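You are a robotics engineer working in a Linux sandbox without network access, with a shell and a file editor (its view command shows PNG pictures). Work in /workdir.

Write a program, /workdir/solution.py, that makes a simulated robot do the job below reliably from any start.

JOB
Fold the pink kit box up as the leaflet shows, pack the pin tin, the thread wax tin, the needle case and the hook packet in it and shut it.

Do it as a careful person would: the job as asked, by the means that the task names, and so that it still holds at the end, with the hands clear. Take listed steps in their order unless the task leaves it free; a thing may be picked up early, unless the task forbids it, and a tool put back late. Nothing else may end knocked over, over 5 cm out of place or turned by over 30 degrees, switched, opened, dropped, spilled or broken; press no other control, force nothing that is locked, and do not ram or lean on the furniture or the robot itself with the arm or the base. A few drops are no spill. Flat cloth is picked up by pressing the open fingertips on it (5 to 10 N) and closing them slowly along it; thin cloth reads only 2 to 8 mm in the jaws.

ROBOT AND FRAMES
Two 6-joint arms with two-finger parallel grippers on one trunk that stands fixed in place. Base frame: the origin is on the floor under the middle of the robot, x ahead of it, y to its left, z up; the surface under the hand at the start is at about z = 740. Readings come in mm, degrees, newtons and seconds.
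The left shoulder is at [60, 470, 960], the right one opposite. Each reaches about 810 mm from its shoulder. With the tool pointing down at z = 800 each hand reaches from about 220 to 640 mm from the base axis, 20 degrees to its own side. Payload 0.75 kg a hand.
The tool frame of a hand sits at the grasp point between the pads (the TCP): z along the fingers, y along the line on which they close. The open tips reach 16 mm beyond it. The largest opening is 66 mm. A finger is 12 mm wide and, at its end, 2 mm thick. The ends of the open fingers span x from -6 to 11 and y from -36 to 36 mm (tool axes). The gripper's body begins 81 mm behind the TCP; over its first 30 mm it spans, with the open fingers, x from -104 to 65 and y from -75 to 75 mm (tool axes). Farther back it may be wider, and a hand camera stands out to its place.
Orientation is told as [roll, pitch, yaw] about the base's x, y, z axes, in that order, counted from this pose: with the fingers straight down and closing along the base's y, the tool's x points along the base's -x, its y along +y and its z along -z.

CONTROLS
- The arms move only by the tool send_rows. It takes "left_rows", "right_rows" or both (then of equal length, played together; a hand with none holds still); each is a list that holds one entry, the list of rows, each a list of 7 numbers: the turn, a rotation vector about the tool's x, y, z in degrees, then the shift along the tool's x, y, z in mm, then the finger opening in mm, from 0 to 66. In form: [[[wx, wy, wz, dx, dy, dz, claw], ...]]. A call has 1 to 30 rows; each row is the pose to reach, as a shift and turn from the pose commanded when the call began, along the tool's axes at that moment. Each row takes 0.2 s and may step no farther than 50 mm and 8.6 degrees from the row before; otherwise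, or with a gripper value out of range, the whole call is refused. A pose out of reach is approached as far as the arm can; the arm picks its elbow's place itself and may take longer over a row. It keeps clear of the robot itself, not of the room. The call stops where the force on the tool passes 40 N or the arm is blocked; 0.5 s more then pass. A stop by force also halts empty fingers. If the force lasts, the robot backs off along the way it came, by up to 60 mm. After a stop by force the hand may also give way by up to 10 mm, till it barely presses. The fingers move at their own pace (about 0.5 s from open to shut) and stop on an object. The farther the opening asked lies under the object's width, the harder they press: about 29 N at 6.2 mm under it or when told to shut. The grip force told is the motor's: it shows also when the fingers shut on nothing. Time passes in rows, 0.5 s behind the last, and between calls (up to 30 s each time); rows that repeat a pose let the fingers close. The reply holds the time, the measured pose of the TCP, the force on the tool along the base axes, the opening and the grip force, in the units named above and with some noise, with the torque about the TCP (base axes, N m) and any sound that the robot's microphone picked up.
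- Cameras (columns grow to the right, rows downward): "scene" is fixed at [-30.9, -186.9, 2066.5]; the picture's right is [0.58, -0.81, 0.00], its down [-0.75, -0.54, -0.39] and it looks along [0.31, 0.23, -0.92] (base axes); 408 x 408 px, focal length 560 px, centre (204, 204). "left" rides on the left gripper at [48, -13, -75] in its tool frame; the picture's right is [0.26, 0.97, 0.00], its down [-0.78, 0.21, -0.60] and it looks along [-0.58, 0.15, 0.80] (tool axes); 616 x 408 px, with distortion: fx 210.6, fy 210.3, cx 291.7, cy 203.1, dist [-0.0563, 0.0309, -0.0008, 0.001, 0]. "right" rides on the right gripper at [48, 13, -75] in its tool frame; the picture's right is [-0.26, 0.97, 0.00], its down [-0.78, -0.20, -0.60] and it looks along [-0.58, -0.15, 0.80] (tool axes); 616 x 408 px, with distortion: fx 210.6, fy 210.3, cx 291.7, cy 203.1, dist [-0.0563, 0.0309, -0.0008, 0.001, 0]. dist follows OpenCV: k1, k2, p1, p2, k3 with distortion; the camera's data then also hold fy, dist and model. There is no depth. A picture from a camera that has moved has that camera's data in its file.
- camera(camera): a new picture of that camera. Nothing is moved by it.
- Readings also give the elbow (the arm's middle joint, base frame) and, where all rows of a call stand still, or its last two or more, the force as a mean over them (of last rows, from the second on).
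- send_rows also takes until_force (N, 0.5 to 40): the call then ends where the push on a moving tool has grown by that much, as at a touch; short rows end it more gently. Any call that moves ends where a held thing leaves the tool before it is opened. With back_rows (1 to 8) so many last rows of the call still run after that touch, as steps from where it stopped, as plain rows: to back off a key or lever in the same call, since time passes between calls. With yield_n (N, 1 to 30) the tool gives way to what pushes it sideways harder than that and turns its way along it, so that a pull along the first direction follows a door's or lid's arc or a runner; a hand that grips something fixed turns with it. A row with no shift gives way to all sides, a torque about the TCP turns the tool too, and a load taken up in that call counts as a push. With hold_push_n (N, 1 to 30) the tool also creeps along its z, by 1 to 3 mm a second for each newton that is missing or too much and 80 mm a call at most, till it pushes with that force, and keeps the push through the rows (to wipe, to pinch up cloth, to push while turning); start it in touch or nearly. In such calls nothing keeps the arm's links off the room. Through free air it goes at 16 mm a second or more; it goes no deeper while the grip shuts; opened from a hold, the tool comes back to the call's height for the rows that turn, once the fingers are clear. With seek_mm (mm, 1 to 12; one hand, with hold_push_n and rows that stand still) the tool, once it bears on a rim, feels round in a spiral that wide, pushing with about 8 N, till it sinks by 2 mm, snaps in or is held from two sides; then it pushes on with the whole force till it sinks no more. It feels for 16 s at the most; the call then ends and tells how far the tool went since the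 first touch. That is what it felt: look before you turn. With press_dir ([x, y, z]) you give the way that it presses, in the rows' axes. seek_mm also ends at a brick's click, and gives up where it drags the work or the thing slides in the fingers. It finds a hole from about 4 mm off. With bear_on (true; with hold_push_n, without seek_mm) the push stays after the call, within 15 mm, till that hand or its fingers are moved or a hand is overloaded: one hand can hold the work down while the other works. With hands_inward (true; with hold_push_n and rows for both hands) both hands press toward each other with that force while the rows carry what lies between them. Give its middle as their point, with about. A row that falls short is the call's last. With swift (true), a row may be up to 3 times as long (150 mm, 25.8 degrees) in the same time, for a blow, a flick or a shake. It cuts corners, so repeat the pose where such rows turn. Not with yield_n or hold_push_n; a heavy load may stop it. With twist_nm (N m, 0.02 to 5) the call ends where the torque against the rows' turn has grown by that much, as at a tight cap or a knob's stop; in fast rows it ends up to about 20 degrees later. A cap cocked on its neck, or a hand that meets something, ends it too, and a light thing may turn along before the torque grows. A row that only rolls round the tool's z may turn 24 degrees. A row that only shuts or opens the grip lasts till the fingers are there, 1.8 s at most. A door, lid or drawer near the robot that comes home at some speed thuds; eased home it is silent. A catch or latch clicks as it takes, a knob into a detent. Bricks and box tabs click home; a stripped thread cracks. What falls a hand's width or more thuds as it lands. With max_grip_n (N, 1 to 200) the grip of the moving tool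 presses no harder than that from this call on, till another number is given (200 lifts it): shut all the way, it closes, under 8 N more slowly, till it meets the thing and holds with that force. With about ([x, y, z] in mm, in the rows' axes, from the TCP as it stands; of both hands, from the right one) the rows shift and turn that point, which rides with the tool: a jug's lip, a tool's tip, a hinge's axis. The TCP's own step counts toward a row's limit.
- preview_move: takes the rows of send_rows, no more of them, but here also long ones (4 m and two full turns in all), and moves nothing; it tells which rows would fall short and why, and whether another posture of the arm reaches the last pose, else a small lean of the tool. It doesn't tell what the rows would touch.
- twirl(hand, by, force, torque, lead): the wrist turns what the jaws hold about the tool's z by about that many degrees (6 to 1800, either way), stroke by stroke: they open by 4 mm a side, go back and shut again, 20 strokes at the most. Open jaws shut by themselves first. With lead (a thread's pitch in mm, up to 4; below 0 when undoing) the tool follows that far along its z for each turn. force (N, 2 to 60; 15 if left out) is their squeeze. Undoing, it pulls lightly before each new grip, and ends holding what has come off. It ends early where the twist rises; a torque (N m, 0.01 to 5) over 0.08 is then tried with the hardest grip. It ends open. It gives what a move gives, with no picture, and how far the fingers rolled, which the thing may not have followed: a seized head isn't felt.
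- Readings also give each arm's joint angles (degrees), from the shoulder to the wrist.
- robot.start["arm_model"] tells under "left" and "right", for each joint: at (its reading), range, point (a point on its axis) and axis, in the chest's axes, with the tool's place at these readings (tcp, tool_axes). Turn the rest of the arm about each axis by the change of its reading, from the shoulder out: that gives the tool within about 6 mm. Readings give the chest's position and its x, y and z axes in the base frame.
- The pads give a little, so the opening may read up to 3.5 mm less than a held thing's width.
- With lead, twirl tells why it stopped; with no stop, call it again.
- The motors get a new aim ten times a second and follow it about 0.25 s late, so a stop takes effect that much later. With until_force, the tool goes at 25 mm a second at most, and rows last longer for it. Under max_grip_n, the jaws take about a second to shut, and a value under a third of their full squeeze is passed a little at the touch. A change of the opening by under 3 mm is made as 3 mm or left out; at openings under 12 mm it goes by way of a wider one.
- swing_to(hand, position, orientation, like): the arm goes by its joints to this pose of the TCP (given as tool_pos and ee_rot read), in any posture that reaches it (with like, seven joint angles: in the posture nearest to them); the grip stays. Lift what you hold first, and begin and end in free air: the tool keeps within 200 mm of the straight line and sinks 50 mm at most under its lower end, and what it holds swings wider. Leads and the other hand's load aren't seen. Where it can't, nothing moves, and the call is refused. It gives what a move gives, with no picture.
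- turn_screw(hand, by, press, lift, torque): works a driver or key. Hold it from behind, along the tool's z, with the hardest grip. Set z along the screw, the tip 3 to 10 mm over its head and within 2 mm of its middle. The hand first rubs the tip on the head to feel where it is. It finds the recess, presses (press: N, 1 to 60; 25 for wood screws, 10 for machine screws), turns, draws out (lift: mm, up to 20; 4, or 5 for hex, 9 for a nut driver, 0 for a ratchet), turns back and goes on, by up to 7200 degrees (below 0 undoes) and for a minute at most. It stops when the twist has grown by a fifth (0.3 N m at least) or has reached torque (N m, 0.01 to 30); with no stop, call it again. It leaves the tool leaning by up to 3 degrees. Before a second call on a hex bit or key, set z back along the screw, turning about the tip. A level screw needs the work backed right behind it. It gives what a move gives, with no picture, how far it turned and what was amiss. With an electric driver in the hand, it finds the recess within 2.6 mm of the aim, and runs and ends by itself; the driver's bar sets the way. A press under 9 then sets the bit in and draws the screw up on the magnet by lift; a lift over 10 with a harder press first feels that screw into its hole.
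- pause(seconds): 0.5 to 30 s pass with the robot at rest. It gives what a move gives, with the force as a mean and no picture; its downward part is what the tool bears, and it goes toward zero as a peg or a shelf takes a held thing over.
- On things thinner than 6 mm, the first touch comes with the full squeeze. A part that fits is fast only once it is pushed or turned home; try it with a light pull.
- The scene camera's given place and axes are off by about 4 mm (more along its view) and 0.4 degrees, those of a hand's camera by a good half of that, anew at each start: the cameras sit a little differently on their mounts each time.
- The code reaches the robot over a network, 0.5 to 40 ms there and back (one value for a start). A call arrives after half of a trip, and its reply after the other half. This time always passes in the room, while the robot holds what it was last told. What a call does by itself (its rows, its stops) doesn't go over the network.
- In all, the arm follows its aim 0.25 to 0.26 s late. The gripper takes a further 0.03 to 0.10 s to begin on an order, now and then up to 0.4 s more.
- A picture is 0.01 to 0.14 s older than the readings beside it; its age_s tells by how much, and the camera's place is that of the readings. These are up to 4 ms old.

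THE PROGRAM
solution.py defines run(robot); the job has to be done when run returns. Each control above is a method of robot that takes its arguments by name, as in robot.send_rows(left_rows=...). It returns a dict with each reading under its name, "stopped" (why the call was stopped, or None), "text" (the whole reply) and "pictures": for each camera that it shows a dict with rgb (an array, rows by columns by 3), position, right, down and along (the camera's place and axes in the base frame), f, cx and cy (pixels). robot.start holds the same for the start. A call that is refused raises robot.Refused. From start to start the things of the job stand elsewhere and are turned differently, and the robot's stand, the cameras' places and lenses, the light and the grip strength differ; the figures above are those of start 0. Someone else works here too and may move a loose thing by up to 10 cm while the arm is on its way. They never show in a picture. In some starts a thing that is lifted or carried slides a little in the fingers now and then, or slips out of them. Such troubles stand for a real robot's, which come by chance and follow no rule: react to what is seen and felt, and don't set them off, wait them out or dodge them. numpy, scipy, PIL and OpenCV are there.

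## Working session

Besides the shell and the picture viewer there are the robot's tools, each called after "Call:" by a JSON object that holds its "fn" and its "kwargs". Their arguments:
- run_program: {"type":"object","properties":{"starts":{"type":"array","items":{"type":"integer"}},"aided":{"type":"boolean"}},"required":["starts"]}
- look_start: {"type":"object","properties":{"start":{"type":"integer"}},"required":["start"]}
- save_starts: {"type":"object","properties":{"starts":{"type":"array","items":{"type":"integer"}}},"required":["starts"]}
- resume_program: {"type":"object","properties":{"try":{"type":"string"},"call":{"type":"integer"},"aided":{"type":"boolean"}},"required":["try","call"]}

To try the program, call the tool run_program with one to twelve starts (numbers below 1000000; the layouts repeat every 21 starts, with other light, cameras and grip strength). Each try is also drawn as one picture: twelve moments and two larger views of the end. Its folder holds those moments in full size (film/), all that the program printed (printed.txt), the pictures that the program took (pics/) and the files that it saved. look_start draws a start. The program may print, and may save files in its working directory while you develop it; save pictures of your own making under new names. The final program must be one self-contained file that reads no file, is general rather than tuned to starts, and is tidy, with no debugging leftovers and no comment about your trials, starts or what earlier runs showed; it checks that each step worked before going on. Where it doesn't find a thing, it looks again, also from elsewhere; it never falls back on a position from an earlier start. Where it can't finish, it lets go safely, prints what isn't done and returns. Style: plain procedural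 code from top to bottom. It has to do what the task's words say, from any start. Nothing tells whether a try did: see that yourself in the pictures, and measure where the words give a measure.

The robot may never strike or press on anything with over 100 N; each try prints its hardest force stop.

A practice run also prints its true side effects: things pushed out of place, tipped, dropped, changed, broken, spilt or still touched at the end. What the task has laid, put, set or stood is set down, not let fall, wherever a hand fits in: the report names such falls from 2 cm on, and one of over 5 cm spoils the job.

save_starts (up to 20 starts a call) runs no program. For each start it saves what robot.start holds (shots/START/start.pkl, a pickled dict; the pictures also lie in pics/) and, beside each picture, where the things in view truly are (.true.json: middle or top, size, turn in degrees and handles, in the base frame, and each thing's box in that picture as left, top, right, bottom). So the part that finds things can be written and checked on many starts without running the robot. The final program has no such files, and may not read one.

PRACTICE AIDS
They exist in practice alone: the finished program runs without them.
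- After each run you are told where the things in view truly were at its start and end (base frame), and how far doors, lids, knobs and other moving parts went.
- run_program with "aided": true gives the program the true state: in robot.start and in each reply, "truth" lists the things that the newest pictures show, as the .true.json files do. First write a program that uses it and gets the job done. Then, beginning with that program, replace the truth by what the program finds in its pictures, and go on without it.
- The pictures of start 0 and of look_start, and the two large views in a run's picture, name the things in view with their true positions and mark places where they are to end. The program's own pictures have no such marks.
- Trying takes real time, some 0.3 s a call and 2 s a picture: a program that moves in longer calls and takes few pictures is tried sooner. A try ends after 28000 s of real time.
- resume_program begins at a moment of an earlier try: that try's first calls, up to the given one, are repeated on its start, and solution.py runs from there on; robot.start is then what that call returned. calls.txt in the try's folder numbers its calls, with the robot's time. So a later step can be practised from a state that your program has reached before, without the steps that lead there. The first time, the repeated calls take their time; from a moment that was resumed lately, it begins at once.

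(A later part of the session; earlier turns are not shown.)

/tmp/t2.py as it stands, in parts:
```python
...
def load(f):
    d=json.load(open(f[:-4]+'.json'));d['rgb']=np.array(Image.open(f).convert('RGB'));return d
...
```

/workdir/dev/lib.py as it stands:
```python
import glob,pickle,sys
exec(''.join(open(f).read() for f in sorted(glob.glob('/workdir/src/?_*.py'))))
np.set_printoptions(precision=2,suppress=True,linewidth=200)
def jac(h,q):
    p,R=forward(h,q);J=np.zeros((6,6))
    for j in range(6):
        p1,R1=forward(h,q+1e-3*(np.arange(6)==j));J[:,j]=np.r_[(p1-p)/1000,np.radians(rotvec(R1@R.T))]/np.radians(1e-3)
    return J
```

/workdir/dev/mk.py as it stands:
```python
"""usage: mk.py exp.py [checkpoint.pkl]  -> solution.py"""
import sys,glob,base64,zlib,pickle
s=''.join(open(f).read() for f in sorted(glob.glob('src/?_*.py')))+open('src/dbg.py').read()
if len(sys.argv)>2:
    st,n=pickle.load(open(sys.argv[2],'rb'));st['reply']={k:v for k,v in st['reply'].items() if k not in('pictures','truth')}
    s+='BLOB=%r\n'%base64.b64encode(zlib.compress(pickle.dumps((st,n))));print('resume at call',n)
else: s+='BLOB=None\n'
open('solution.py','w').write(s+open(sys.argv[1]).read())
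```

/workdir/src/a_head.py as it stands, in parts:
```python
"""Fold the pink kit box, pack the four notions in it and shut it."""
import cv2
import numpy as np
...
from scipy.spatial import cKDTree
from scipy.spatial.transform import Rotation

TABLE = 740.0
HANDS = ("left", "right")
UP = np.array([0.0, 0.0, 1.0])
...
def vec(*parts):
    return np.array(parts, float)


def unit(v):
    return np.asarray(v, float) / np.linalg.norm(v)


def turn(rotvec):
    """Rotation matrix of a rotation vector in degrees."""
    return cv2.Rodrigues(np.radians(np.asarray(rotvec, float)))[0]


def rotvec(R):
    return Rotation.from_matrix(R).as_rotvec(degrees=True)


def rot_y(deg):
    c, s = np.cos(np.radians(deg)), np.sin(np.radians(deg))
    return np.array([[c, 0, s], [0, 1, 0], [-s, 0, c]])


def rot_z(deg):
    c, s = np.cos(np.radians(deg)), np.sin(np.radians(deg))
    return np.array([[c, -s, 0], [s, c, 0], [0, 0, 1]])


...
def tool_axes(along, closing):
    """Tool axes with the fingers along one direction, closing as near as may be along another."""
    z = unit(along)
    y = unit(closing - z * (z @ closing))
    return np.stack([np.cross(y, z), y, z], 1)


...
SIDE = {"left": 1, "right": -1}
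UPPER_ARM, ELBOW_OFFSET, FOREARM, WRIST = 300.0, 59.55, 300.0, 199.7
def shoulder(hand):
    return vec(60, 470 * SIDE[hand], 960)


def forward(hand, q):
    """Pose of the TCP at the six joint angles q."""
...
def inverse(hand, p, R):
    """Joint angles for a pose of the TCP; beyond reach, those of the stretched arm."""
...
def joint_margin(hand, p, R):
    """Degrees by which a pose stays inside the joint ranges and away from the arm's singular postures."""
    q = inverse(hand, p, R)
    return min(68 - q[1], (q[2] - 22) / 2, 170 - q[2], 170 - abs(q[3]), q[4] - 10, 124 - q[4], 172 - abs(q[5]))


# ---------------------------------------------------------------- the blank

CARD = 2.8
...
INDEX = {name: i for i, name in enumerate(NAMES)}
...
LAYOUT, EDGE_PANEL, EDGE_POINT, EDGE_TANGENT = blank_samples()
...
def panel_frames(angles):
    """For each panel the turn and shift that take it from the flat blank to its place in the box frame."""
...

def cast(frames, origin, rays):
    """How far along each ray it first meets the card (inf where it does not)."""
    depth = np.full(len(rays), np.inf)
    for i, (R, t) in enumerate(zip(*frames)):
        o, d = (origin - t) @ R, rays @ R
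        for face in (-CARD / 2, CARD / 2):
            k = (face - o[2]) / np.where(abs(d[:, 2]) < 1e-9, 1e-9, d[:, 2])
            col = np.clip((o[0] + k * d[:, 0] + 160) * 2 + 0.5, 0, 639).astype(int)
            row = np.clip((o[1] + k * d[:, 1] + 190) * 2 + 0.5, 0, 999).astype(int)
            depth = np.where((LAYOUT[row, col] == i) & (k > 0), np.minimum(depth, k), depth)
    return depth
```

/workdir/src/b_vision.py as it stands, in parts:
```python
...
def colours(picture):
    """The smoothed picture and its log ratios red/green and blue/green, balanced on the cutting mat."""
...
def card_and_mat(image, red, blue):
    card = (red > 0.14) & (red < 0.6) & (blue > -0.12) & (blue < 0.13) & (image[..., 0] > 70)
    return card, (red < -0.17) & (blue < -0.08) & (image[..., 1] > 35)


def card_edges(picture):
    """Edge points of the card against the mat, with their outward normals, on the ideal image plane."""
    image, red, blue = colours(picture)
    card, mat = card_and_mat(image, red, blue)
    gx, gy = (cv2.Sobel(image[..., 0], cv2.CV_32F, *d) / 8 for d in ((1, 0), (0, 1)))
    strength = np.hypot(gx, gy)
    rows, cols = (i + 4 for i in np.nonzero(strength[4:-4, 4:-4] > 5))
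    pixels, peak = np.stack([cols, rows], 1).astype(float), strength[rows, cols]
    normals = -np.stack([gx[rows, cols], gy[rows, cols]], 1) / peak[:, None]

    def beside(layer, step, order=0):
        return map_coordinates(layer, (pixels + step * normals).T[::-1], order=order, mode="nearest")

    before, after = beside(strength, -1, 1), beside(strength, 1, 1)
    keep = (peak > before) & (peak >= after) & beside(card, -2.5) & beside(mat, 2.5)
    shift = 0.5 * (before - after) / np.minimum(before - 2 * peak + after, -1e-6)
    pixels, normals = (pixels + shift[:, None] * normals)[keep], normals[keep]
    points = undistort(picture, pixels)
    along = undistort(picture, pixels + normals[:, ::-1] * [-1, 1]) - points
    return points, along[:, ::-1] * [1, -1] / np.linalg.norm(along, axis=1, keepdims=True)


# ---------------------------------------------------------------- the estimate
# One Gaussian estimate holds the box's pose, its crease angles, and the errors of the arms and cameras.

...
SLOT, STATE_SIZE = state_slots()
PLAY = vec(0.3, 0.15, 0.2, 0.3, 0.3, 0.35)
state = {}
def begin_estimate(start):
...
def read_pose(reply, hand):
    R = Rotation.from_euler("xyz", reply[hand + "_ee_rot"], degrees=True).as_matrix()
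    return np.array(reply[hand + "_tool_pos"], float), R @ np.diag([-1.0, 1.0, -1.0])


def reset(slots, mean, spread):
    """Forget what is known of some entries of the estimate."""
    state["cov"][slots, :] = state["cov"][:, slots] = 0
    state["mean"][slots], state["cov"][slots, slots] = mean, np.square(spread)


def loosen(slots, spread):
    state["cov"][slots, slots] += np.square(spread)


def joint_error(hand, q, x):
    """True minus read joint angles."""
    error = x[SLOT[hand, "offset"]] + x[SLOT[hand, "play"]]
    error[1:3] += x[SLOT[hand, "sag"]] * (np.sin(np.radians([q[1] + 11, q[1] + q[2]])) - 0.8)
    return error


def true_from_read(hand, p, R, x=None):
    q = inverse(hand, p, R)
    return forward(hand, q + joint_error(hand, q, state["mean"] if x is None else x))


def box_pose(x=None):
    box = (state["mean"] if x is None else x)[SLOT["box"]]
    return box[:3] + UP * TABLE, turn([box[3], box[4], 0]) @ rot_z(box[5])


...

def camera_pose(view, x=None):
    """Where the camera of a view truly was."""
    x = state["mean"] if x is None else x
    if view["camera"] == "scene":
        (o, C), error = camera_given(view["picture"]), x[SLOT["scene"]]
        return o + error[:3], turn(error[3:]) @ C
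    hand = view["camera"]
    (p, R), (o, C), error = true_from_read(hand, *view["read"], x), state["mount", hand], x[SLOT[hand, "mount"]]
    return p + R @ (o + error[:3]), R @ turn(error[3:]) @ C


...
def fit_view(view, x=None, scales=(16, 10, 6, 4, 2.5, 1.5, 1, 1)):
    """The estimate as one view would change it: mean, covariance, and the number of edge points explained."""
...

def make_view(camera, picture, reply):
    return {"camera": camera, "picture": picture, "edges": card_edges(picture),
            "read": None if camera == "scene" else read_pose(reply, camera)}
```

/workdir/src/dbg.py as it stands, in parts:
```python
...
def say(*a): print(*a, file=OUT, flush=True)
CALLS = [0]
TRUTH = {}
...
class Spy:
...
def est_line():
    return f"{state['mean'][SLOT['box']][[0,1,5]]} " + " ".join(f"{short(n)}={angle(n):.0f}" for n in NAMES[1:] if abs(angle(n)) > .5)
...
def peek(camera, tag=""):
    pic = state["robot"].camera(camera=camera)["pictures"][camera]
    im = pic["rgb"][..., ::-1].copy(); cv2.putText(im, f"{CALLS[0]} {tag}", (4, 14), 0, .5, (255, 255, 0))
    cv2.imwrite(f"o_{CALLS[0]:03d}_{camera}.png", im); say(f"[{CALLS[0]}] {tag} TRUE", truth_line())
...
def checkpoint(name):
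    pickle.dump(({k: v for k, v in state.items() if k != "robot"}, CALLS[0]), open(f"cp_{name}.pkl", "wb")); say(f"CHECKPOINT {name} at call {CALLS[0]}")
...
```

```bash
cd /workdir; python3 - <<'E'
s=open('src/a_head.py').read()
s=s.replace('''# ---------------------------------------------------------------- the blank
''','''# ---------------------------------------------------------------- the hands

TIP = vec(2.8, 0, 16)


def fingertip(finger, claw):
    """Middle of a fingertip's inner edge in the tool frame; finger is +1 or -1, or 0 for the point between them."""
    return TIP + vec(0, finger * claw / 2, 0)


def finger_edges(finger, claw):
    """Points along the four long edges of a finger, or of both."""
    tip = np.array([(-2, 0, 16), (7.5, 0, 16), (-2, 2.3, 16), (7.5, 2.3, 16)])
    root = np.array([(-23, 3, -44), (27, 3, -44), (-20, 27, -44), (22, 27, -44)])
    points = (tip + (root - tip) * np.linspace(0, 1, 61)[:, None, None]).reshape(-1, 3) + vec(0, claw / 2, 0)
    return np.vstack([points * [1, s, 1] for s in ([finger] if finger else [-1, 1])])


FINGER_BALLS = np.array([(2.8, 1.5, 12, 5), (2.8, 4, 0, 9), (8, 8, -15, 11), (-4, 8, -15, 11), (14, 14, -38, 16),
                         (-12, 14, -38, 16), (8, 15, -60, 18), (-8, 15, -60, 18)])
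BODY_BALLS = np.array([(x, y, -82, 20) for x in (-10, 10) for y in (-62, -35, 0, 35, 62)] + [
    (-12, 0, -113, 33), (-55, 0, -120, 16), (-80, 0, -115, 30), (-100, 0, -112, 31), (50, 13, -79, 18),
    (50, -13, -79, 18), (0, 0, -150, 38), (0, 0, -195, 40)])
FINGERS = 2 * len(FINGER_BALLS)


def hand_balls(hand, p, R, claw):
    """Centres and radii of balls that cover the fingers (they come first), the gripper and the forearm."""
    finger = FINGER_BALLS + [0, claw / 2, 0, 0]
    balls = np.vstack([finger, finger * [1, -1, 1, 1], BODY_BALLS])
    q = inverse(hand, p, R)
    forearm = rot_z(-SIDE[hand] * q[0]) @ rot_y(q[1] + q[2])[:, 2]
    return (np.vstack([balls[:, :3] @ R.T + p, p - WRIST * R[:, 2] - np.outer([50, 100, 150, 200], forearm)]),
            np.r_[balls[:, 3], 32, 32, 35, 35])


def gap_between(a, b):
    return (cdist(a[0], b[0]) - a[1][:, None] - b[1]).min()


# ---------------------------------------------------------------- the blank
''')
s=s.replace('from scipy.spatial.transform','from scipy.spatial.distance import cdist\nfrom scipy.spatial.transform')
s=s.replace('''def cast(frames''','''def panel_at(x, y):
    """Number of the panel at points of the flat blank, or -1."""
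    return LAYOUT[np.clip((y + 190) * 2 + 0.5, 0, 999).astype(int), np.clip((x + 160) * 2 + 0.5, 0, 639).astype(int)]


def cast(frames''')
s=s.replace('''            col = np.clip((o[0] + k * d[:, 0] + 160) * 2 + 0.5, 0, 639).astype(int)
            row = np.clip((o[1] + k * d[:, 1] + 190) * 2 + 0.5, 0, 999).astype(int)
            depth = np.where((LAYOUT[row, col] == i) & (k > 0), np.minimum(depth, k), depth)
''','''            hit = (panel_at(o[0] + k * d[:, 0], o[1] + k * d[:, 1]) == i) & (k > 0)
            depth = np.where(hit, np.minimum(depth, k), depth)
''')
s+='''

def card_cloud(angles):
    """Points that cover the card, in the box frame."""
    x, y = (grid.ravel() for grid in np.meshgrid(np.arange(-144, 145, 6.0), np.arange(-170, 292, 6.0)))
    panel = np.r_[panel_at(x, y), EDGE_PANEL[::2]]
    flat = np.vstack([np.c_[x, y, 0 * x], EDGE_POINT[::2]])[panel >= 0]
    R, t = panel_frames(angles)
    return np.einsum("nij,nj->ni", R[panel[panel >= 0]], flat) + t[panel[panel >= 0]]
'''
open('src/a_head.py','w').write(s)

s=open('src/b_vision.py').read()
s=s.replace('''def card_edges(picture):
    """Edge points of the card against the mat, with their outward normals, on the ideal image plane."""
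    image, red, blue = colours(picture)
    card, mat = card_and_mat(image, red, blue)
    gx, gy = (cv2.Sobel(image[..., 0], cv2.CV_32F, *d) / 8 for d in ((1, 0), (0, 1)))
    strength = np.hypot(gx, gy)
    rows, cols = (i + 4 for i in np.nonzero(strength[4:-4, 4:-4] > 5))
''','''def find_edges(picture, layer, least, bright, dark):
    """Edges of a layer between two masks, on the ideal image plane, with normals toward the dark side."""
    gx, gy = (cv2.Sobel(layer, cv2.CV_32F, *d) / 8 for d in ((1, 0), (0, 1)))
    strength = np.hypot(gx, gy)
    rows, cols = (i + 4 for i in np.nonzero(strength[4:-4, 4:-4] > least))
''')
s=s.replace('''    def beside(layer, step, order=0):
        return map_coordinates(layer,''','''    def beside(values, step, order=0):
        return map_coordinates(values,''')
s=s.replace("beside(card, -2.5) & beside(mat, 2.5)","beside(bright, -2.5) & beside(dark, 2.5)")
s=s.replace('''# ---------------------------------------------------------------- the estimate
''','''def card_edges(picture):
    image, red, blue = colours(picture)
    return find_edges(picture, image[..., 0], 5, *card_and_mat(image, red, blue))


# ---------------------------------------------------------------- the estimate
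''')
s=s.replace('''def make_view(''','''def fit_fingers(hand, picture, claw):
    """Learn where a hand's camera sits from the outline of the fingertips; tells whether they were made out."""
    image = colours(picture)[0]
    dark = (image.max(2) < 85) & (np.ptp(image, axis=2) < 18)
    edge, edge_normal = find_edges(picture, image.mean(2), 5, ~dark, dark)
    corners = np.array([(-9.7, 2.2, -6), (-2, 0, 16), (7.5, 0, 16), (7.5, 3.2, 16), (12.1, 12.2, -6)]) + [0, claw / 2, 0]
    lines = [(s, corners[i] * [1, s, 1], corners[i + 1] * [1, s, 1]) for s in (-1, 1) for i in (0, 1, 3)]
    points = np.vstack([np.linspace(a, b, 24)[2:-2] for _, a, b in lines])
    tangents = np.repeat([s * (b - a) for s, a, b in lines], 20, 0)
    (o, C), slots, f = state["mount", hand], SLOT[hand, "mount"], picture["f"]
    prior, information, x = state["mean"], np.linalg.inv(state["cov"]), state["mean"].copy()
    for scale in (8, 5, 3, 2, 1, 1):
        eye, axes = o + x[slots[:3]], turn(x[slots[3:]]) @ C
        seen, tangent = (points - eye) @ axes, tangents @ axes
        image = seen[:, :2] / seen[:, 2:]
        normals = (tangent[:, :2] - image * tangent[:, 2:])[:, ::-1] * [-1, 1]
        normals /= np.linalg.norm(normals, axis=1, keepdims=True)
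        gap, j = cKDTree(np.c_[edge * f, edge_normal * 25]).query(np.c_[image * f, normals * 25])
        residual = ((image - edge[j]) * normals).sum(1) * f
        gradient = np.c_[normals, -(normals * image).sum(1)] @ axes.T * f / seen[:, 2:]
        J = np.zeros((len(points), STATE_SIZE))
        J[:, slots] = np.c_[-gradient, np.radians(np.cross(gradient, points - eye))]
        weight = (gap < 3 * scale + 3) / (1 + (residual / scale) ** 2) ** 2 / (3 * scale ** 2)
        H = information + J.T @ (J * weight[:, None])
        x -= np.linalg.solve(H, J.T @ (weight * residual) + information @ (x - prior))
    found = ((gap < 5) & (abs(residual) < 1)).reshape(6, -1).mean(1).min() > 0.4
    if found:
        state["mean"], state["cov"] = x, np.linalg.inv(H)
    return found


def make_view(''')
open('src/b_vision.py','w').write(s)
E
cat > src/c_motion.py <<'E'


# ---------------------------------------------------------------- moving
# The joints are springs with friction: each is led by its friction's width in the way it is going,
# and aimed beyond its place by as much as makes the fingertips push with the force that is wanted.

FRICTION = vec(0.12, 0.88, 0.38, 0.2, 0.27, 0.2)
STIFFNESS = vec(145, 210, 320, 35, 80, 8)
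Pose = namedtuple("Pose", "p R claw force", defaults=(np.zeros(3),))


def begin(robot):
    state.clear()
    state["robot"], state["reply"] = robot, robot.start
    for hand in HANDS:
        restart_command(hand)
        state["claw", hand] = float(np.clip(robot.start[hand + "_gripper_width"], 0, 66))
    begin_estimate(robot.start)


def read_joints(hand):
    return inverse(hand, *read_pose(state["reply"], hand))


def restart_command(hand):
    state["command", hand] = read_pose(state["reply"], hand)
    state["aim", hand], state["force", hand] = read_joints(hand), np.zeros(3)
    state["lead", hand], state["bias", hand] = np.zeros(6), np.zeros(6)


def hand_pose(hand):
    """Where the hand truly is."""
    return Pose(*true_from_read(hand, *read_pose(state["reply"], hand)), state["reply"][hand + "_gripper_width"])


def aimed_pose(hand):
    """Where the hand was last sent."""
    return Pose(*true_from_read(hand, *forward(hand, state["aim", hand])), state["claw", hand], state["force", hand])


def joints_for(hand, pose):
    """The joint readings at which the hand truly has this pose."""
    q = inverse(hand, pose.p, pose.R)
    return q - joint_error(hand, q - joint_error(hand, q, state["mean"]), state["mean"])


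def give(hand, q, force):
    """By how many degrees each joint gives while the fingertips push with this force."""
    if not force.any():
        return np.zeros(6)
    tips = [p + R @ TIP for p, R in (forward(hand, q + step) for step in np.vstack([np.zeros(6), np.eye(6) / 100]))]
    return np.degrees(np.degrees((tips[1:] - tips[0]) @ force / 10) / STIFFNESS)


def between(a, b, step, degrees):
    """Evenly spaced poses from a (left out) to b."""
    swing = rotvec(a.R.T @ b.R)
    n = int(np.ceil(max(1e-6, np.linalg.norm(b.p - a.p) / step, np.linalg.norm(swing) / degrees,
                        np.linalg.norm(b.force - a.force) / 4)))
    return [Pose(a.p + (b.p - a.p) * k, a.R @ turn(swing * k), a.claw + (b.claw - a.claw) * k,
                 a.force + (b.force - a.force) * k) for k in np.arange(1, n + 1) / n]


def send(tracks, **options):
    """Play tracks of (joint readings, opening, force) for one hand or both; tells whether they ran to the end."""
    rows = {hand: [Pose(*state["command", hand], state["claw", hand])] for hand in tracks}
    last = {hand: state["aim", hand] + give(hand, state["aim", hand], state["force", hand]) for hand in tracks}
    for k in range(max(map(len, tracks.values()))):
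        steps = {}
        for hand, track in tracks.items():
            q, claw, force = track[min(k, len(track) - 1)]
            state["aim", hand], state["claw", hand], state["force", hand] = q, float(np.clip(claw, 0, 66)), force
            q = q + give(hand, q, force)
            state["lead", hand], last[hand] = np.clip(state["lead", hand] + 12 * (q - last[hand]), -FRICTION, FRICTION), q
            target = Pose(*forward(hand, q + state["lead", hand] - state["bias", hand]), state["claw", hand])
            steps[hand] = between(rows[hand][-1], target, 48, 8.4)
        for hand, poses in steps.items():
            rows[hand] += poses + poses[-1:] * (max(map(len, steps.values())) - len(poses))
    for hand in tracks:
        reset(SLOT[hand, "play"], 0, PLAY)
    for first in range(1, len(rows[hand]), 30):
        arguments = {}
        for hand in tracks:
            (p, R), part = state["command", hand], rows[hand][first:first + 30]
            arguments[hand + "_rows"] = [[np.r_[rotvec(R.T @ row.R), (row.p - p) @ R, np.clip(row.claw, 0, 66)].tolist()
                                          for row in part]]
            state["command", hand] = part[-1][:2]
        state["reply"] = state["robot"].send_rows(**arguments, **options)
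        if state["reply"]["stopped"] or "commanded pose is now" in state["reply"]["text"]:
            for hand in tracks:
                restart_command(hand)
            return False
    return True


def line_track(hand, poses, step, degrees=4):
    last, track = aimed_pose(hand), []
    for pose in poses:
        track += [(joints_for(hand, at), at.claw, at.force) for at in between(last, pose, step, degrees)]
        last = pose
    return track


def move(hand, *poses, step=10, **options):
    """Move along straight lines."""
    return send({hand: line_track(hand, poses, step)}, **options)


def joint_path(hand, poses):
    """Poses along a way that is straight in the joints between the given ones."""
    path = []
    for a, b in zip(poses, poses[1:]):
        q0, q1 = inverse(hand, a.p, a.R), inverse(hand, b.p, b.R)
        rough = [forward(hand, q0 + (q1 - q0) * k / 6) for k in range(7)]
        n = 1 + int(sum(max(np.linalg.norm(v[0] - u[0]) / 30, np.linalg.norm(rotvec(u[1].T @ v[1])) / 7)
                        for u, v in zip(rough, rough[1:])))
        path += [Pose(*forward(hand, q0 + (q1 - q0) * k), a.claw + (b.claw - a.claw) * k) for k in np.arange(1, n + 1) / n]
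    return path


def swing(hand, *poses):
    """Move through free air, ending gently."""
    path = joint_path(hand, [aimed_pose(hand), *poses])
    path[-1:] = between(([aimed_pose(hand)] + path)[-2], path[-1], 10, 3)
    done = send({hand: [(joints_for(hand, pose), pose.claw, pose.force) for pose in path]})
    if done:
        state["bias", hand] += 0.5 * (read_joints(hand) - state["aim", hand])
    return done


def set_claw(hand, claw, **options):
    return send({hand: [(state["aim", hand], claw, state["force", hand])] * 2}, **options)


def look(camera):
    view = make_view(camera, state["robot"].camera(camera=camera)["pictures"][camera], state["reply"])
    state["mean"], state["cov"], view["explained"] = fit_view(view)
    return view


# ---------------------------------------------------------------- finding room

PLATFORM_EDGE, PLATFORM_TOP = 183.0, 835.0
LEAFLET_FOOT, LEAFLET_FACE, LEAFLET_HALF = vec(615, 0, TABLE), vec(-0.84, 0, 0.545), 240.0


def other(hand):
    return HANDS[hand == "left"]


def leaning(spin, lean, toward):
    """Tool axes: the fingers down, turned by spin, then tipped by lean so that they point toward a heading."""
    return turn(rot_z(toward) @ vec(0, -lean, 0)) @ rot_z(spin) @ np.diag([-1.0, 1.0, -1.0])


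def parked(hand):
    return Pose(vec(270, 370 * SIDE[hand], 1010), leaning(0, 0, 0), 66)


def room_around(balls):
    """Clearance from the robot's platform and the leaflet, and of all but the fingers from the table."""
    c, r = balls
    platform = np.hypot(np.maximum(c[:, 0] - PLATFORM_EDGE, 0), np.maximum(c[:, 2] - PLATFORM_TOP, 0)) - r
    leaflet = np.maximum((c - LEAFLET_FOOT) @ LEAFLET_FACE, abs(c[:, 1]) - LEAFLET_HALF) - r
    return min(platform.min(), leaflet.min(), (c[:, 2] - r)[FINGERS:].min() - TABLE)


def card_tree(angles=None):
    b, B = box_pose()
    return cKDTree(card_cloud(state["mean"][SLOT["creases"]] if angles is None else angles) @ B.T + b)


def room_from_card(balls, tree, first=0):
    return (tree.query(balls[0][first:])[0] - balls[1][first:]).min()


def travel(hand, pose):
    """Bring a hand through free air to a pose, by the most direct way that has room."""
    start, tree = aimed_pose(hand)._replace(force=np.zeros(3)), card_tree()
    rest = hand_balls(other(hand), *hand_pose(other(hand))[:3])

    def room(at):
        balls = hand_balls(hand, *at[:3])
        low = (balls[0][:, 2] - balls[1]).min() - TABLE - 30 * (at.p[1] > 130)
        return min(room_around(balls), gap_between(balls, rest) - 8, room_from_card(balls, tree), low,
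                   4 * joint_margin(hand, at.p, at.R) + 25)

    def via(at, rise, out):
        return at._replace(p=at.p + UP * rise + unit((shoulder(hand) - at.p) * [1, 1, 0]) * out)

    ways = [[pose]] + [[via(start, *shift), via(pose, *shift), pose] for shift in (
        (40, 0), (80, 0), (50, 60), (120, 30), (110, 110), (200, 60))]
    ways += [[via(start, *shift), parked(hand), via(pose, *shift), pose] for shift in ((60, 20), (150, 40))]
    enough, best = min(18, room(start) - 1, room(pose) - 1), (-np.inf, None)
    for way in ways:
        best = max(best, (min(map(room, joint_path(hand, [start, *way]))), way), key=lambda entry: entry[0])
        if best[0] >= enough:
            break
    return swing(hand, *best[1])
E
sed -i 's/^import cv2$/from collections import namedtuple\n\nimport cv2/' src/a_head.py
cat > /tmp/t.py <<'E'
exec(open('/workdir/dev/lib.py').read())
class R: pass
for n in range(20):
    R.start=pickle.load(open(f'shots/{n}/start.pkl','rb'));begin(R)
    print(n,[(fit_fingers(h,R.start['pictures'][h],66),state['mean'][SLOT[h,'mount']][:3],np.sqrt(np.diag(state['cov']))[SLOT[h,'mount']][:3]) for h in HANDS])
q=vec(55,45,80,0,30,0);p,Rr=forward('left',q);g=give('left',q,vec(0,0,-10));print(g,forward('left',q+g)[0]-p)
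E
python3 /tmp/t.py
```

```text
0 [(np.True_, array([ 3.91,  0.26, -2.01]), array([0.42, 0.56, 0.43])), (np.True_, array([-2.25, -1.61,  1.1 ]), array([0.4 , 0.54, 0.39]))]
1 [(np.True_, array([-2.58,  0.89, -0.54]), array([0.41, 0.53, 0.39])), (np.False_, array([0., 0., 0.]), array([2. , 2. , 3.5]))]
2 [(np.True_, array([-0.73,  1.23, -0.65]), array([0.41, 0.54, 0.4 ])), (np.True_, array([-1.37, -0.52,  1.17]), array([0.4 , 0.53, 0.4 ]))]
3 [(np.False_, array([0., 0., 0.]), array([2. , 2. , 3.5])), (np.True_, array([-2.92,  0.03,  2.7 ]), array([0.39, 0.52, 0.39]))]
4 [(np.True_, array([ 4.12, -0.12, -3.27]), array([0.43, 0.56, 0.43])), (np.True_, array([-0.03, -0.59,  1.12]), array([0.4 , 0.54, 0.4 ]))]
5 [(np.True_, array([-2.85, -1.54,  0.48]), array([0.4 , 0.53, 0.39])), (np.False_, array([0., 0., 0.]), array([2. , 2. , 3.5]))]
6 [(np.True_, array([0.43, 0.66, 0.55]), array([0.4 , 0.54, 0.4 ])), (np.False_, array([0., 0., 0.]), array([2. , 2. , 3.5]))]
7 [(np.True_, array([ 0.68, -0.61,  3.25]), array([0.39, 0.53, 0.39])), (np.True_, array([ 0.22,  0.64, -2.85]), array([0.42, 0.55, 0.42]))]
8 [(np.True_, array([ 1.22, -1.77, -0.14]), array([0.41, 0.54, 0.41])), (np.True_, array([-1.28,  1.87,  1.37]), array([0.4 , 0.53, 0.4 ]))]
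9 [(np.True_, array([ 0.97, -1.35, -3.38]), array([0.43, 0.55, 0.43])), (np.True_, array([-0.06, -0.34, -1.98]), array([0.42, 0.55, 0.42]))]
10 [(np.True_, array([ 1.46, -0.94, -3.23]), array([0.43, 0.55, 0.44])), (np.True_, array([ 2.05,  1.35, -3.08]), array([0.43, 0.55, 0.43]))]
11 [(np.True_, array([ 4.28, -0.96, -2.27]), array([0.42, 0.56, 0.45])), (np.True_, array([0.97, 1.42, 0.27]), array([0.41, 0.54, 0.41]))]
12 [(np.True_, array([-1.24, -1.77, -0.37]), array([0.41, 0.53, 0.4 ])), (np.True_, array([-2.15,  1.58,  4.49]), array([0.39, 0.52, 0.39]))]
13 [(np.True_, array([-1.73,  0.91,  1.26]), array([0.4 , 0.53, 0.39])), (np.True_, array([-0.31,  2.83, -0.48]), array([0.41, 0.54, 0.41]))]
14 [(np.True_, array([-1.79, -0.65,  1.01]), array([0.4 , 0.53, 0.4 ])), (np.True_, array([ 1.4 , -0.47,  0.3 ]), array([0.41, 0.55, 0.41]))]
15 [(np.True_, array([-0.37,  1.31,  0.  ]), array([0.41, 0.55, 0.44])), (np.True_, array([1.03, 0.15, 1.3 ]), array([0.41, 0.54, 0.41]))]
16 [(np.True_, array([ 0.18, -0.28, -3.79]), array([0.42, 0.55, 0.42])), (np.True_, array([-2.14, -0.83,  2.4 ]), array([0.4 , 0.53, 0.39]))]
17 [(np.True_, array([ 3.72,  0.75, -3.77]), array([0.43, 0.56, 0.43])), (np.True_, array([ 0.52,  2.33, -2.33]), array([0.42, 0.55, 0.43]))]
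18 [(np.True_, array([ 0.85,  2.02, -0.23]), array([0.41, 0.54, 0.41])), (np.True_, array([ 1.28, -0.24,  0.08]), array([0.41, 0.54, 0.41]))]
19 [(np.True_, array([-0.13,  0.28,  1.7 ]), array([0.4 , 0.53, 0.39])), (np.True_, array([-3.25, -2.22, -0.28]), array([0.41, 0.53, 0.4 ]))]
[ 0.    1.61  0.6  -0.    0.63 -0.  ] [ -6.43   9.18 -20.48]
```

```bash
cd /workdir; python3 - <<'E'
s=open('src/c_motion.py').read()
s=s.replace('''def card_tree(angles=None):
    b, B = box_pose()
    return cKDTree(card_cloud(state["mean"][SLOT["creases"]] if angles is None else angles) @ B.T + b)
''','''def card_tree(*shapes):
    """A search tree over the raised card, as it is now and with other crease angles."""
    b, B = box_pose()
    cloud = np.vstack([card_cloud(angles) for angles in (creases(), *shapes)])
    return cKDTree(np.vstack([cloud[cloud[:, 2] > 6], -100 * UP]) @ B.T + b)
''')
open('src/c_motion.py','w').write(s)
s=open('src/b_vision.py').read()
s=s.replace('''def camera_pose(''','''def creases(changed=()):
    """All crease angles, some of them changed."""
    angles = state["mean"][SLOT["creases"]].copy()
    for name, value in dict(changed).items():
        angles[INDEX[name]] = value
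    return angles


def camera_pose(''').replace("image.max(2) < 85) & (np.ptp(image, axis=2) < 18","image.max(2) < 110) & (np.ptp(image, axis=2) < 22")
open('src/b_vision.py','w').write(s)
E
cat > src/d_strokes.py <<'E'


# ---------------------------------------------------------------- strokes

CREASE_MOMENT = 1.2
HOLDING_FORCE = 15.0


def from_box(p, R, claw, force=np.zeros(3)):
    """A pose that is given in the box frame."""
    b, B = box_pose()
    return Pose(b + B @ p, B @ R, claw, B @ force)


def tip_at(point, R, finger, claw, force=np.zeros(3)):
    """The pose with a fingertip over a point of the box frame and its lowest corner at that point's height."""
    p = point - R @ fingertip(finger, claw)
    p[2] = point[2] - (finger_edges(finger, claw) @ R[2]).min()
    return from_box(p, R, claw, force)


def touching(angles, name, spot, R, finger, claw, push, face=-1):
    """The pose in which a finger pushes on a panel's outer (-1) or inner face, its tip over a spot of the blank."""
    F, t = (part[INDEX[name]] for part in panel_frames(angles))
    points = (finger_edges(finger, claw) - fingertip(finger, claw)) @ R.T @ F + vec(*spot, 0)
    depth = np.max(-face * points[panel_at(points[:, 0], points[:, 1]) == INDEX[name], 2], initial=0)
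    tip = F @ vec(*spot, face * (CARD / 2 + depth)) + t
    return from_box(tip - R @ fingertip(finger, claw), R, claw, -face * push * F[:, 2])


def scoop_axes(outward, lean, tilt, finger):
    """Tool axes with one finger outside an edge, its inner face leaning back from it and tilted along it."""
    return turn(outward * tilt) @ turn(np.cross(UP, outward) * lean) @ tool_axes(-UP, finger * outward)


def merit(hand, poses, tree, first):
    """The least room that some poses leave, and the balls that they fill."""
    worst, filled = 25.0, []
    for pose in poses:
        worst = min(worst, 2 * joint_margin(hand, pose.p, pose.R) + 6)
        if worst < -10:
            return worst, None
        filled.append(hand_balls(hand, *pose[:3]))
        worst = min(worst, room_around(filled[-1]) + 5, room_from_card(filled[-1], tree, first) + 5)
    return worst, (np.vstack([c for c, _ in filled]), np.concatenate([r for _, r in filled]))


def ranked(hand, options, tree, first, count):
    """The best of some options (cost, label, poses), as (worth, room, balls, hand, label)."""
    rated = [(room - cost, room, balls, hand, label) for cost, label, poses in options
             for room, balls in [merit(hand, poses, tree, first)] if balls is not None]
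    return sorted(rated, key=lambda entry: -entry[0])[:count]


def hold_options(hand, spots):
    b, B = box_pose()
    heading = np.degrees(np.arctan2(*((b - shoulder(hand)) @ B)[1::-1]))
    for k, spot in enumerate(spots):
        for lean, toward in [(0, 0)] + list(product((15, 25, 35, 45), (-60, -30, 0, 30, 60))):
            for spin in range(0, 360, 45):
                R = leaning(spin, lean, heading + toward)
                yield k + lean / 15, (spot, R), [tip_at(vec(*spot, CARD), R, 0, 0)]


def team(options, spots, shapes):
    """Choose a working hand with one of the options, and a place among the spots for the other to hold the card."""
    tree, best = card_tree(*shapes), (-np.inf, None)
    for hand in HANDS:
        works = ranked(hand, options, tree, FINGERS, 24)
        holds = ranked(other(hand), hold_options(other(hand), spots), tree, 0, 100) if works else []
        for work, hold in product(works, holds):
            cost = work[1] - work[0] + hold[1] - hold[0]
            if min(work[1], hold[1]) - cost > best[0]:
                room = min(work[1], hold[1], 0.7 * gap_between(work[2], hold[2]))
                best = max(best, (room - cost, (hand, work[4], hold[4], room)), key=lambda entry: entry[0])
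    return best[1]


def hold_down(hand, spot, R):
    """Press shut fingertips on a spot of the flat card."""
    travel(hand, tip_at(vec(*spot, 45), R, 0, 0))
    move(hand, tip_at(vec(*spot, 10), R, 0, 0), tip_at(vec(*spot, CARD), R, 0, 0, -5 * UP))
    move(hand, hand_pose(hand)._replace(claw=0, force=-HOLDING_FORCE * UP))


def let_up(hand, rise=50):
    here = hand_pose(hand)._replace(claw=state["claw", hand])
    move(hand, here, here._replace(p=here.p + UP * rise), step=15)
E
sed -i 's/^from collections import namedtuple$/from collections import namedtuple\nfrom itertools import product/' src/a_head.py
cat > dev/common.py <<'E'

def calibrate(robot):
    begin(robot); state["robot"] = Spy(robot)
    t = TRUTH["pink kit box"]; state["mean"][SLOT["box"]] = [*t["centre"][:2], 0, 0, 0, t["yaw"]]
    known = {h: fit_fingers(h, robot.start["pictures"][h], 66) for h in HANDS}
    for c in ("scene", "left", "right"):
        v = make_view(c, robot.start["pictures"][c], robot.start); state["mean"], state["cov"], n = fit_view(v); say(c, n, len(v["edges"][0]), est_line())
    for h in HANDS: swing(h, parked(h))
    look("scene")
    for h in HANDS:
        s = SIDE[h]; c = vec(420, 100 * s, 0)
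        for d, z, yaw, lean, tw in (((0, 0), 900, 0, 10, 180), ((0, -40 * s), 850, -70 * s, 30, -90 * s), ((40, 0), 840, -120 * s, 12, 180), ((-20, -40*s), 850, 30 * s, 35, -40 * s), ((0, 20*s), 820, -60 * s, 0, 0)):
            swing(h, Pose(c + vec(*d, z), leaning(yaw, lean, tw), 66)); v = look(h)
            known[h] = known[h] or fit_fingers(h, v["picture"], 66)
        swing(h, parked(h))
        for k in ("offset", "mount", "sag"): say(h, known[h], k, state["mean"][SLOT[h, k]].round(2).tolist(), np.sqrt(np.diag(state["cov"]))[SLOT[h, k]].round(2).tolist())
def tip_now(h, finger):
    p, R, w, _ = hand_pose(h); b, B = box_pose()
    return np.r_[((p + R @ fingertip(finger, w) - b) @ B)[:2], (finger_edges(finger, w) @ R[2]).min() + p[2] - 740]
def tell(hand, tag="", finger=0):
    p, R = hand_pose(hand)[:2]; b, B = box_pose(); r = state["reply"]
    say(f"[{CALLS[0]}] {tag} {hand[0]} tip{tip_now(hand, finger)} err{(p-aimed_pose(hand)[0])@B} q{np.round(read_joints(hand)).astype(int)} F{np.array(r[hand+'_contact_force'])@B} w{r[hand+'_gripper_width']} g{r[hand+'_grip_force']}")
E
cat dev/common.py > dev/e.py; cat >> dev/e.py <<'E'
def scoop_poses(s, u, R, f, N, down, fwd, top):
    out = vec(s, 0, 0); W = 56
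    P = [tip_at(vec(s * 151, u, 0), R, f, W, -4 * UP), tip_at(vec(s * 144.4, u, 0), R, f, W, -down * UP - 4 * out), tip_at(vec(s * 144.4, u, 0), R, f, W, -down * UP - fwd * out)]
    P.append(P[-1])
    for a in np.arange(3, top + 1, 4):
        rad, nor = out * np.cos(np.radians(a)) + UP * np.sin(np.radians(a)), -out * np.sin(np.radians(a)) + UP * np.cos(np.radians(a))
        P.append(tip_at(vec(s * 96.4, u, 0) + 48 * rad, R, f, W, -N * rad + min(a / 16, 1) * 3.4 * nor))
    return P
def run(robot):
    calibrate(robot); checkpoint("cal")
    s, u = -1, 0
    for lean, tilt in ((15, 0), (25, 0), (35, 0), (25, 15)):
        opts = [(0, (f, tl), [scoop_poses(s, u, scoop_axes(vec(s, 0, 0), lean, tl, f), f, 8, 6, 10, 15)[k] for k in (0, -1)]) for f in (-1, 1) for tl in {tilt, -tilt}]
        h, (f, tl), (spot, RH), room = team(opts, [(0, 10), (25, 10)], [])
        say("PLAN", lean, tilt, h, f, tl, spot, rotvec(RH), room)
        R = scoop_axes(vec(s, 0, 0), lean, tl, f)
        hold_down(other(h), spot, RH); tell(other(h), "hold")
        for N, down, fwd in ((6, 6, 8), (9, 6, 11), (13, 8, 14), (9, 12, 14)):
            travel(h, tip_at(vec(s * 153, u, 25), R, f, 56))
            loosen(SLOT["box"], [4, 4, 0, 0, 0, 2]); reset(SLOT["creases"][[INDEX["side", s]]], 0, 2); look(h)
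            P = scoop_poses(s, u, R, f, N, down, fwd, 15)
            move(h, tip_at(vec(s * 152, u, 5), R, f, 56), P[0], step=6); tell(h, "down", f)
            move(h, *P[1:4], step=4); tell(h, "edge", f)
            move(h, *P[4:]); tell(h, f"N{N} d{down}", f); peek(h)
            move(h, tip_at(vec(s * 155, u, 16), R, f, 56))
        travel(h, parked(h)); let_up(other(h))
E
python3 dev/mk.py dev/e.py
```

```text
(no output)
```

Call:
{"fn": "run_program", "kwargs": {"starts": [9], "aided": true}}

```text
start 9: the program ran to its end; ended at 230 s after 157 calls; force stops 1, the hardest at 40 N; side effects: none; picture: runs/017_start9/film.png
truly, at the start (base frame, mm): pink kit box middle [448.0, -71.0, 741.0], turned 0.0 degrees; pin tin middle [528.0, 374.0, 757.0], turned -88.0 degrees; pink kit box inside top [448.0, -69.0, 743.0], turned 0.0 degrees; thread wax tin middle [532.0, 294.0, 757.0], turned -88.0 degrees; needle case middle [455.0, 331.0, 757.0], turned -84.0 degrees; hook packet middle [382.0, 328.0, 757.0], turned -93.0 degrees; notions board middle [460.0, 331.0, 744.0], turned -88.0 degrees; pink kit box left side middle [328.0, -71.0, 741.0], turned to 0.0 degrees (shut 90.0, open 0.0); pink kit box left back ear middle [328.0, 25.0, 741.0], turned to 0.0 degrees (shut 90.0, open 0.0); pink kit box lid flap middle [449.0, 201.0, 741.0], turned to 0.0 degrees (shut 90.0, open 0.0); pink kit box left lid wing middle [339.0, 119.0, 741.0], turned to 0.0 degrees (shut 90.0, open 0.0); pink kit box left front ear middle [328.0, -168.0, 741.0], turned to -0.0 degrees (shut 90.0, open 0.0); pink kit box back wall middle [449.0, 25.0, 741.0], turned to -0.0 degrees (shut 90.0, open 0.0); pink kit box lid middle [449.0, 115.0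, 741.0], turned to 0.0 degrees (shut 90.0, open 0.0); pink kit box front wall middle [448.0, -167.0, 741.0], turned to -0.0 degrees (shut 90.0, open 0.0); pink kit box wall top middle [448.0, -194.0, 741.0], turned to -0.0 degrees (shut 90.0, open 0.0)
truly, at the end (base frame, mm): pink kit box middle [487.0, -59.0, 742.0], turned 3.0 degrees; pin tin middle [528.0, 374.0, 757.0], turned -88.0 degrees; pink kit box inside top [486.0, -58.0, 743.0], turned 3.0 degrees; thread wax tin middle [532.0, 294.0, 757.0], turned -88.0 degrees; needle case middle [455.0, 331.0, 757.0], turned -84.0 degrees; hook packet middle [382.0, 328.0, 757.0], turned -93.0 degrees; pink kit box right side middle [607.0, -53.0, 742.0], turned to 0.4 degrees (shut 90.0, open 0.0); pink kit box front wall middle [492.0, -155.0, 742.0], turned to 0.0 degrees (shut 90.0, open 0.0); pink kit box back wall middle [481.0, 36.0, 742.0], turned to 0.0 degrees (shut 90.0, open 0.0); pink kit box wall top middle [493.0, -182.0, 742.0], turned to -0.0 degrees (shut 90.0, open 0.0); pink kit box right back ear middle [602.0, 42.0, 742.0], turned to 0.1 degrees (shut 90.0, open 0.0); pink kit box left side middle [366.0, -66.0, 742.0], turned to 0.0 degrees (shut 90.0, open 0.0); pink kit box inner wall middle [495.0, -209.0, 742.0], turned to -0.0 degrees (shut 90.0, open 0.0); pink kit box left front ear middle [371.0, -163.0, 742.0], turned to 0.4 degrees (shut 90.0, open 0.0); pink kit box left back ear middle [361.0, 29.0, 742.0], turned to 1.4 degrees (shut 90.0, open 0.0); pink kit box lid middle [476.0, 127.0, 742.0], turned to -0.0 degrees (shut 90.0, open 0.0)
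truly, parts that move: pink kit box left side turns from 90 (shut) to 0 (open) degrees: 0 at the start, 0 to 14.2 on the way, 0 at the end; pink kit box left back ear turns from 90 (shut) to 0 (open) degrees: 0 at the start, 0 to 1.4 on the way, 1.4 at the end; pink kit box lid flap turns from 90 (shut) to 0 (open) degrees: 0 at the start, 0 to 0 on the way, 0 at the end; pink kit box left lid wing turns from 90 (shut) to 0 (open) degrees: 0 at the start, 0 to 0 on the way, 0 at the end; pink kit box left front ear turns from 90 (shut) to 0 (open) degrees: -0 at the start, -0 to 0.4 on the way, 0.4 at the end; pink kit box back wall turns from 90 (shut) to 0 (open) degrees: -0 at the start, -0 to -0 on the way, 0 at the end; pink kit box lid turns from 90 (shut) to 0 (open) degrees: 0 at the start, 0 to 0 on the way, -0 at the end; pink kit box front wall turns from 90 (shut) to 0 (open) degrees: -0 at the start, -0 to 0.1 on the way, 0 at the end
```

```bash
cd /workdir; cut -c1-200 runs/017_start9/dbg.txt | grep -v look | sed 's/q\[[^]]*\]//'; cat runs/017_start9/printed.txt
```

```text
scene 528 531 [449.4 -59.4  -0.1] 
left 340 346 [451.5 -65.7  -0.1] 
right 614 618 [447.5 -66.7  -0.1] 
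left True offset [-0.99, -0.28, 0.22, 2.11, 0.86, -1.52] [0.37, 0.28, 0.48, 0.18, 0.24, 0.37]
left True mount [0.99, -1.54, -3.31, -0.12, 0.01, 0.08] [0.24, 0.3, 0.36, 0.12, 0.14, 0.17]
left True sag [0.11, 0.04] [0.41, 0.64]
right True offset [-0.63, 0.12, -0.0, 0.22, 3.8, 0.1] [0.21, 0.31, 0.55, 0.19, 0.29, 0.35]
right True mount [-0.1, -0.58, -2.03, -0.14, -0.0, -0.0] [0.25, 0.37, 0.36, 0.16, 0.15, 0.17]
right True sag [-0.49, -0.06] [0.54, 0.66]
CHECKPOINT cal at call 25
PLAN 15 0 right 1 0 (25, 10) [ 99.6  99.6 -37. ] 20.30795868992844
[28] hold l tip[27.2 11.2  3. ] err[ 0.3 -0.2 -0.2]  F[ 3.2 -5.7 18.6] w0.0 g26.0
[31] down r tip[-154.4    0.    -1.6] err[-3.   0.7 -1.4]  F[-0.7  0.2 10.2] w56.8 g0.0
[32] edge r tip[-142.8   -1.6   -0.5] err[ 1.3 -1.2 -0.2]  F[-12.4  -7.9   2.7] w56.0 g4.0
[33] N6 d6 r tip[-133.    -2.3   12.5] err[ 8.9 -2.1  0.4]  F[-1.6 -1.3 -6.2] w54.9 g0.1
[34]  TRUE [450.0, -72.0, 741.0] 0.0 t0 
[38] down r tip[-150.1   -1.3   -1.5] err[-0.3 -0.9 -2. ]  F[-0.2  2.9  7.8] w54.6 g0.0
[39] edge r tip[-138.    -3.8   -0. ] err[ 6.2 -3.5  0.2]  F[-10.4  -1.7  -2. ] w56.0 g4.4
[40] N9 d6 r tip[-136.3   -3.9   10.5] err[ 5.8 -3.3 -1.7]  F[-2.1 -0.5 -8.9] w55.2 g0.0
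[41]  TRUE [456.0, -70.0, 741.0] 1.0 t0 ssi-=3
[45] down r tip[-150.8   -0.9    0.7] err[-1.3 -0.3  0.2]  F[0.7 3.8 3.7] w54.9 g0.1
[46] edge r tip[-136.3   -4.5    1. ] err[ 7.9 -4.2  1.4]  F[-14.4  -8.7   0.3] w56.3 g5.1
[47] N13 d8 r tip[-135.1   -4.7   11. ] err[ 7.4 -4.  -0.9]  F[-10.1   2.4  -9.7] w56.3 g4.8
[48]  TRUE [463.0, -68.0, 741.0] 3.0 t0 ssi-=14
[52] down r tip[-150.3   -2.2   -1.5] err[-1.1 -1.5 -1.9]  F[-2.7 -2.   6.6] w54.9 g0.1
[53] edge r tip[-139.5   -4.6    0.1] err[ 5.  -4.2  0.3]  F[-17.   -7.8   2.2] w56.6 g6.3
[54] N9 d12 r tip[-138.6   -3.6    7.8] err[ 4.1 -2.9 -4.4]  F[-7.8  2.2 -9.1] w56.3 g5.5
[55]  TRUE [467.0, -66.0, 741.0] 3.0 t0 ssi-=10
PLAN 25 0 right 1 0 (0, 10) [  0.  169.2 -53.2] 20.761384246007143
[61] hold l tip[-0.6 12.4  0.8] err[ 0.1  0.2 -0.3]  F[ 0.6 -3.2 19.3] w0.0 g25.6
[64] down r tip[-151.7   -1.2   -1.4] err[-1.9 -0.4 -1.7]  F[-4.6 -4.8 10.2] w54.6 g0.0
[65] edge r tip[-143.3   -3.     0.1] err[ 0.9 -2.6  0.3]  F[-13.   -9.3   1.3] w56.0 g4.5
[66] N6 d6 r tip[-131.8   -3.4   15.2] err[ 9.9 -3.2  3. ]  F[-0.4 -1.8 -7.4] w54.9 g0.1
[67]  TRUE [468.0, -66.0, 741.0] 3.0 t0 ssi-=1
[71] down r tip[-151.8    0.1   -1.5] err[-1.5  0.  -2. ]  F[-2.8 -3.6  7.6] w54.9 g0.3
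[72] edge r tip[-141.2   -2.6    0.1] err[ 3.  -2.3  0.3]  F[-12.3  -6.3  -2.2] w56.0 g4.1
[73] N9 d6 r tip[-139.6   -2.5    9.2] err[ 3.1 -1.9 -3.2]  F[-9.2 -1.1 -9.8] w56.0 g4.0
[74]  TRUE [471.0, -64.0, 741.0] 4.0 t0 ssi-=14
[78] down r tip[-151.4   -1.9   -1.2] err[-1.3 -1.5 -1.4]  F[-0.6  2.1  6.8] w54.9 g0.0
[79] edge r tip[-140.5   -4.3    0.6] err[ 4.  -4.   0.8]  F[-15.5  -4.4  -0.1] w56.3 g5.2
[80] N13 d8 r tip[-121.1   -8.8   17.9] err[20.4 -8.6  5.9]  F[-1.9 -0.4 -7.2] w54.9 g0.0
[81]  TRUE [477.0, -61.0, 741.0] 6.0 t0 ssi-=1
[85] down r tip[-149.4    1.3    1.2] err[0.2 1.3 0.6]  F[-1.7  0.8  3.6] w54.9 g0.1
[86] edge r tip[-142.9   -3.4    0.2] err[ 1.8 -3.1  0.3]  F[-18.3  -7.8   1.9] w56.6 g5.9
[87] N9 d12 r tip[-141.8   -3.1    8.9] err[ 1.1 -2.4 -3.5]  F[-11.7  -2.4  -9.8] w56.3 g5.6
[88]  TRUE [479.0, -60.0, 741.0] 6.0 t0 ssi-=12 ssi+=1
PLAN 35 0 right 1 0 (0, 10) [100.2 100.2 -39.5] 25.0
[94] hold l tip[ 1.2 10.6  3.1] err[ 0.2  0.  -0.3]  F[  6.4 -10.9  14.8] w0.0 g25.6
[97] down r tip[-152.9    0.4   -1.3] err[-2.6  0.9 -1.6]  F[-6.3 -7.3 11.5] w54.9 g0.2
[98] edge r tip[-143.9   -1.6   -0.6] err[ 0.5 -1.4 -0.5]  F[-14.3  -9.9   3.4] w56.0 g4.2
[99] N6 d6 r tip[-133.9   -3.3   14.9] err[ 8.  -3.1  2.4]  F[-1.  -1.8 -6. ] w54.9 g0.0
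[100]  TRUE [480.0, -61.0, 741.0] 6.0 t0 ssi-=1 ssi+=1
[104] down r tip[-152.1   -0.2   -1.4] err[-1.8 -0.1 -1.8]  F[ -6.9 -10.4   8.5] w54.9 g0.1
[105] edge r tip[-145.3   -0.2   -0.6] err[-0.7  0.1 -0.5]  F[-15.4  -3.6  -2.1] w56.3 g4.8
[106] N9 d6 r tip[-143.6    0.5    9.4] err[-0.8  1.1 -2.9]  F[-11.5   0.5  -9.4] w56.3 g4.5
[107]  TRUE [481.0, -60.0, 741.0] 6.0 t0 ssi-=14
[111] down r tip[-151.8   -0.8   -1.2] err[-1.4 -0.5 -1.5]  F[-6.2 -7.3 10.9] w54.6 g0.0
[112] edge r tip[-144.9   -2.3   -0.6] err[-0.1 -2.4 -0.4]  F[-16.3   0.6   0. ] w56.8 g7.1
[113] N13 d8 r tip[-123.    -8.9   18.4] err[18.7 -8.7  6. ]  F[ 0.2 -0.1 -7.2] w54.9 g0.1
[114]  TRUE [481.0, -59.0, 741.0] 6.0 t0 ssi-=1
[118] down r tip[-150.9    0.3   -1.1] err[-0.3 -0.1 -1.8]  F[-5.  -7.   5.2] w54.9 g0.1
[119] edge r tip[-145.7   -2.1   -1.1] err[-0.9 -2.2 -1. ]  F[-17.4  -5.7   2.2] w56.6 g5.6
[120] N9 d12 r tip[-143.8   -1.3    9.1] err[-1.  -0.8 -3.2]  F[-12.8  -3.1  -8.2] w56.3 g5.3
[121]  TRUE [482.0, -58.0, 741.0] 6.0 t0 ssi-=13
PLAN 25 15 left -1 15 (25, 10) [  0.  173.5  21.5] 25.0
  [125] right hand out of reach, approached as far as the arm can: row 22 (row 22: the arm would meet the other arm; short by 4.0 mm and 0.0 degrees) | stopped in row 23 (right hand): the force on the
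[127] hold r tip[25.7  1.9  2.3] err[-1.5 -4.3 -7. ]  F[16.6 13.3  9.5] w0.0 g0.1
[130] down l tip[-139.8    6.7    1.3] err[10.9  7.4  0.6]  F[-3.8 11.  16.1] w55.2 g0.0
[131] edge l tip[-126.2    7.4    2.2] err[18.3  7.9  2.2]  F[-8.1 10.3  9.7] w56.3 g1.3
[132] N6 d6 l tip[-115.5   13.9    4.8] err[27.  13.8 -7.5]  F[ 1.4 -5.3 -6.7] w56.0 g0.0
[133]  TRUE [482.0, -60.0, 741.0] 6.0 t0 
[137] down l tip[-146.4    3.6   -1.2] err[ 4.3  4.1 -2.3]  F[-2.2  3.7 12.6] w55.4 g0.1
[138] edge l tip[-143.7    3.5   -0.6] err[ 1.8  3.4 -0.2]  F[-19.4  16.4   3.9] w58.2 g6.5
[139] N9 d6 l tip[-111.8   12.4   11. ] err[30.2 12.5 -1. ]  F[ 2.5 -7.  -6.5] w56.0 g0.1
[140]  TRUE [482.0, -61.0, 741.0] 5.0 t0 bea-=1
[144] down l tip[-149.6    2.6   -1.3] err[ 1.4  3.2 -2.2]  F[-1.3 -0.4  8.5] w55.7 g0.0
[145] edge l tip[-144.3    4.1   -1. ] err[ 1.1  4.  -0.6]  F[-15.8  -4.7   1.2] w58.2 g7.0
[146] N13 d8 l tip[-104.7   15.    13.2] err[36.9 15.1  1.6]  F[ 0.5 -3.1 -6.6] w56.0 g0.0
[147]  TRUE [485.0, -60.0, 741.0] 4.0 t0 bea-=1
[151] down l tip[-152.1    4.1   -1. ] err[-1.7  3.9 -1.4]  F[-1.7  4.9  6.9] w55.7 g0.1
[152] edge l tip[-142.     7.5   -1. ] err[ 3.4  7.2 -0.7]  F[-19.   14.    3.6] w58.0 g6.9
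[153] N9 d12 l tip[-114.9    8.4   18.7] err[26.9  8.7  7. ]  F[ 2.  -5.9 -6.8] w56.0 g0.0
[154]  TRUE [487.0, -59.0, 741.0] 3.0 t0 bea-=1
```

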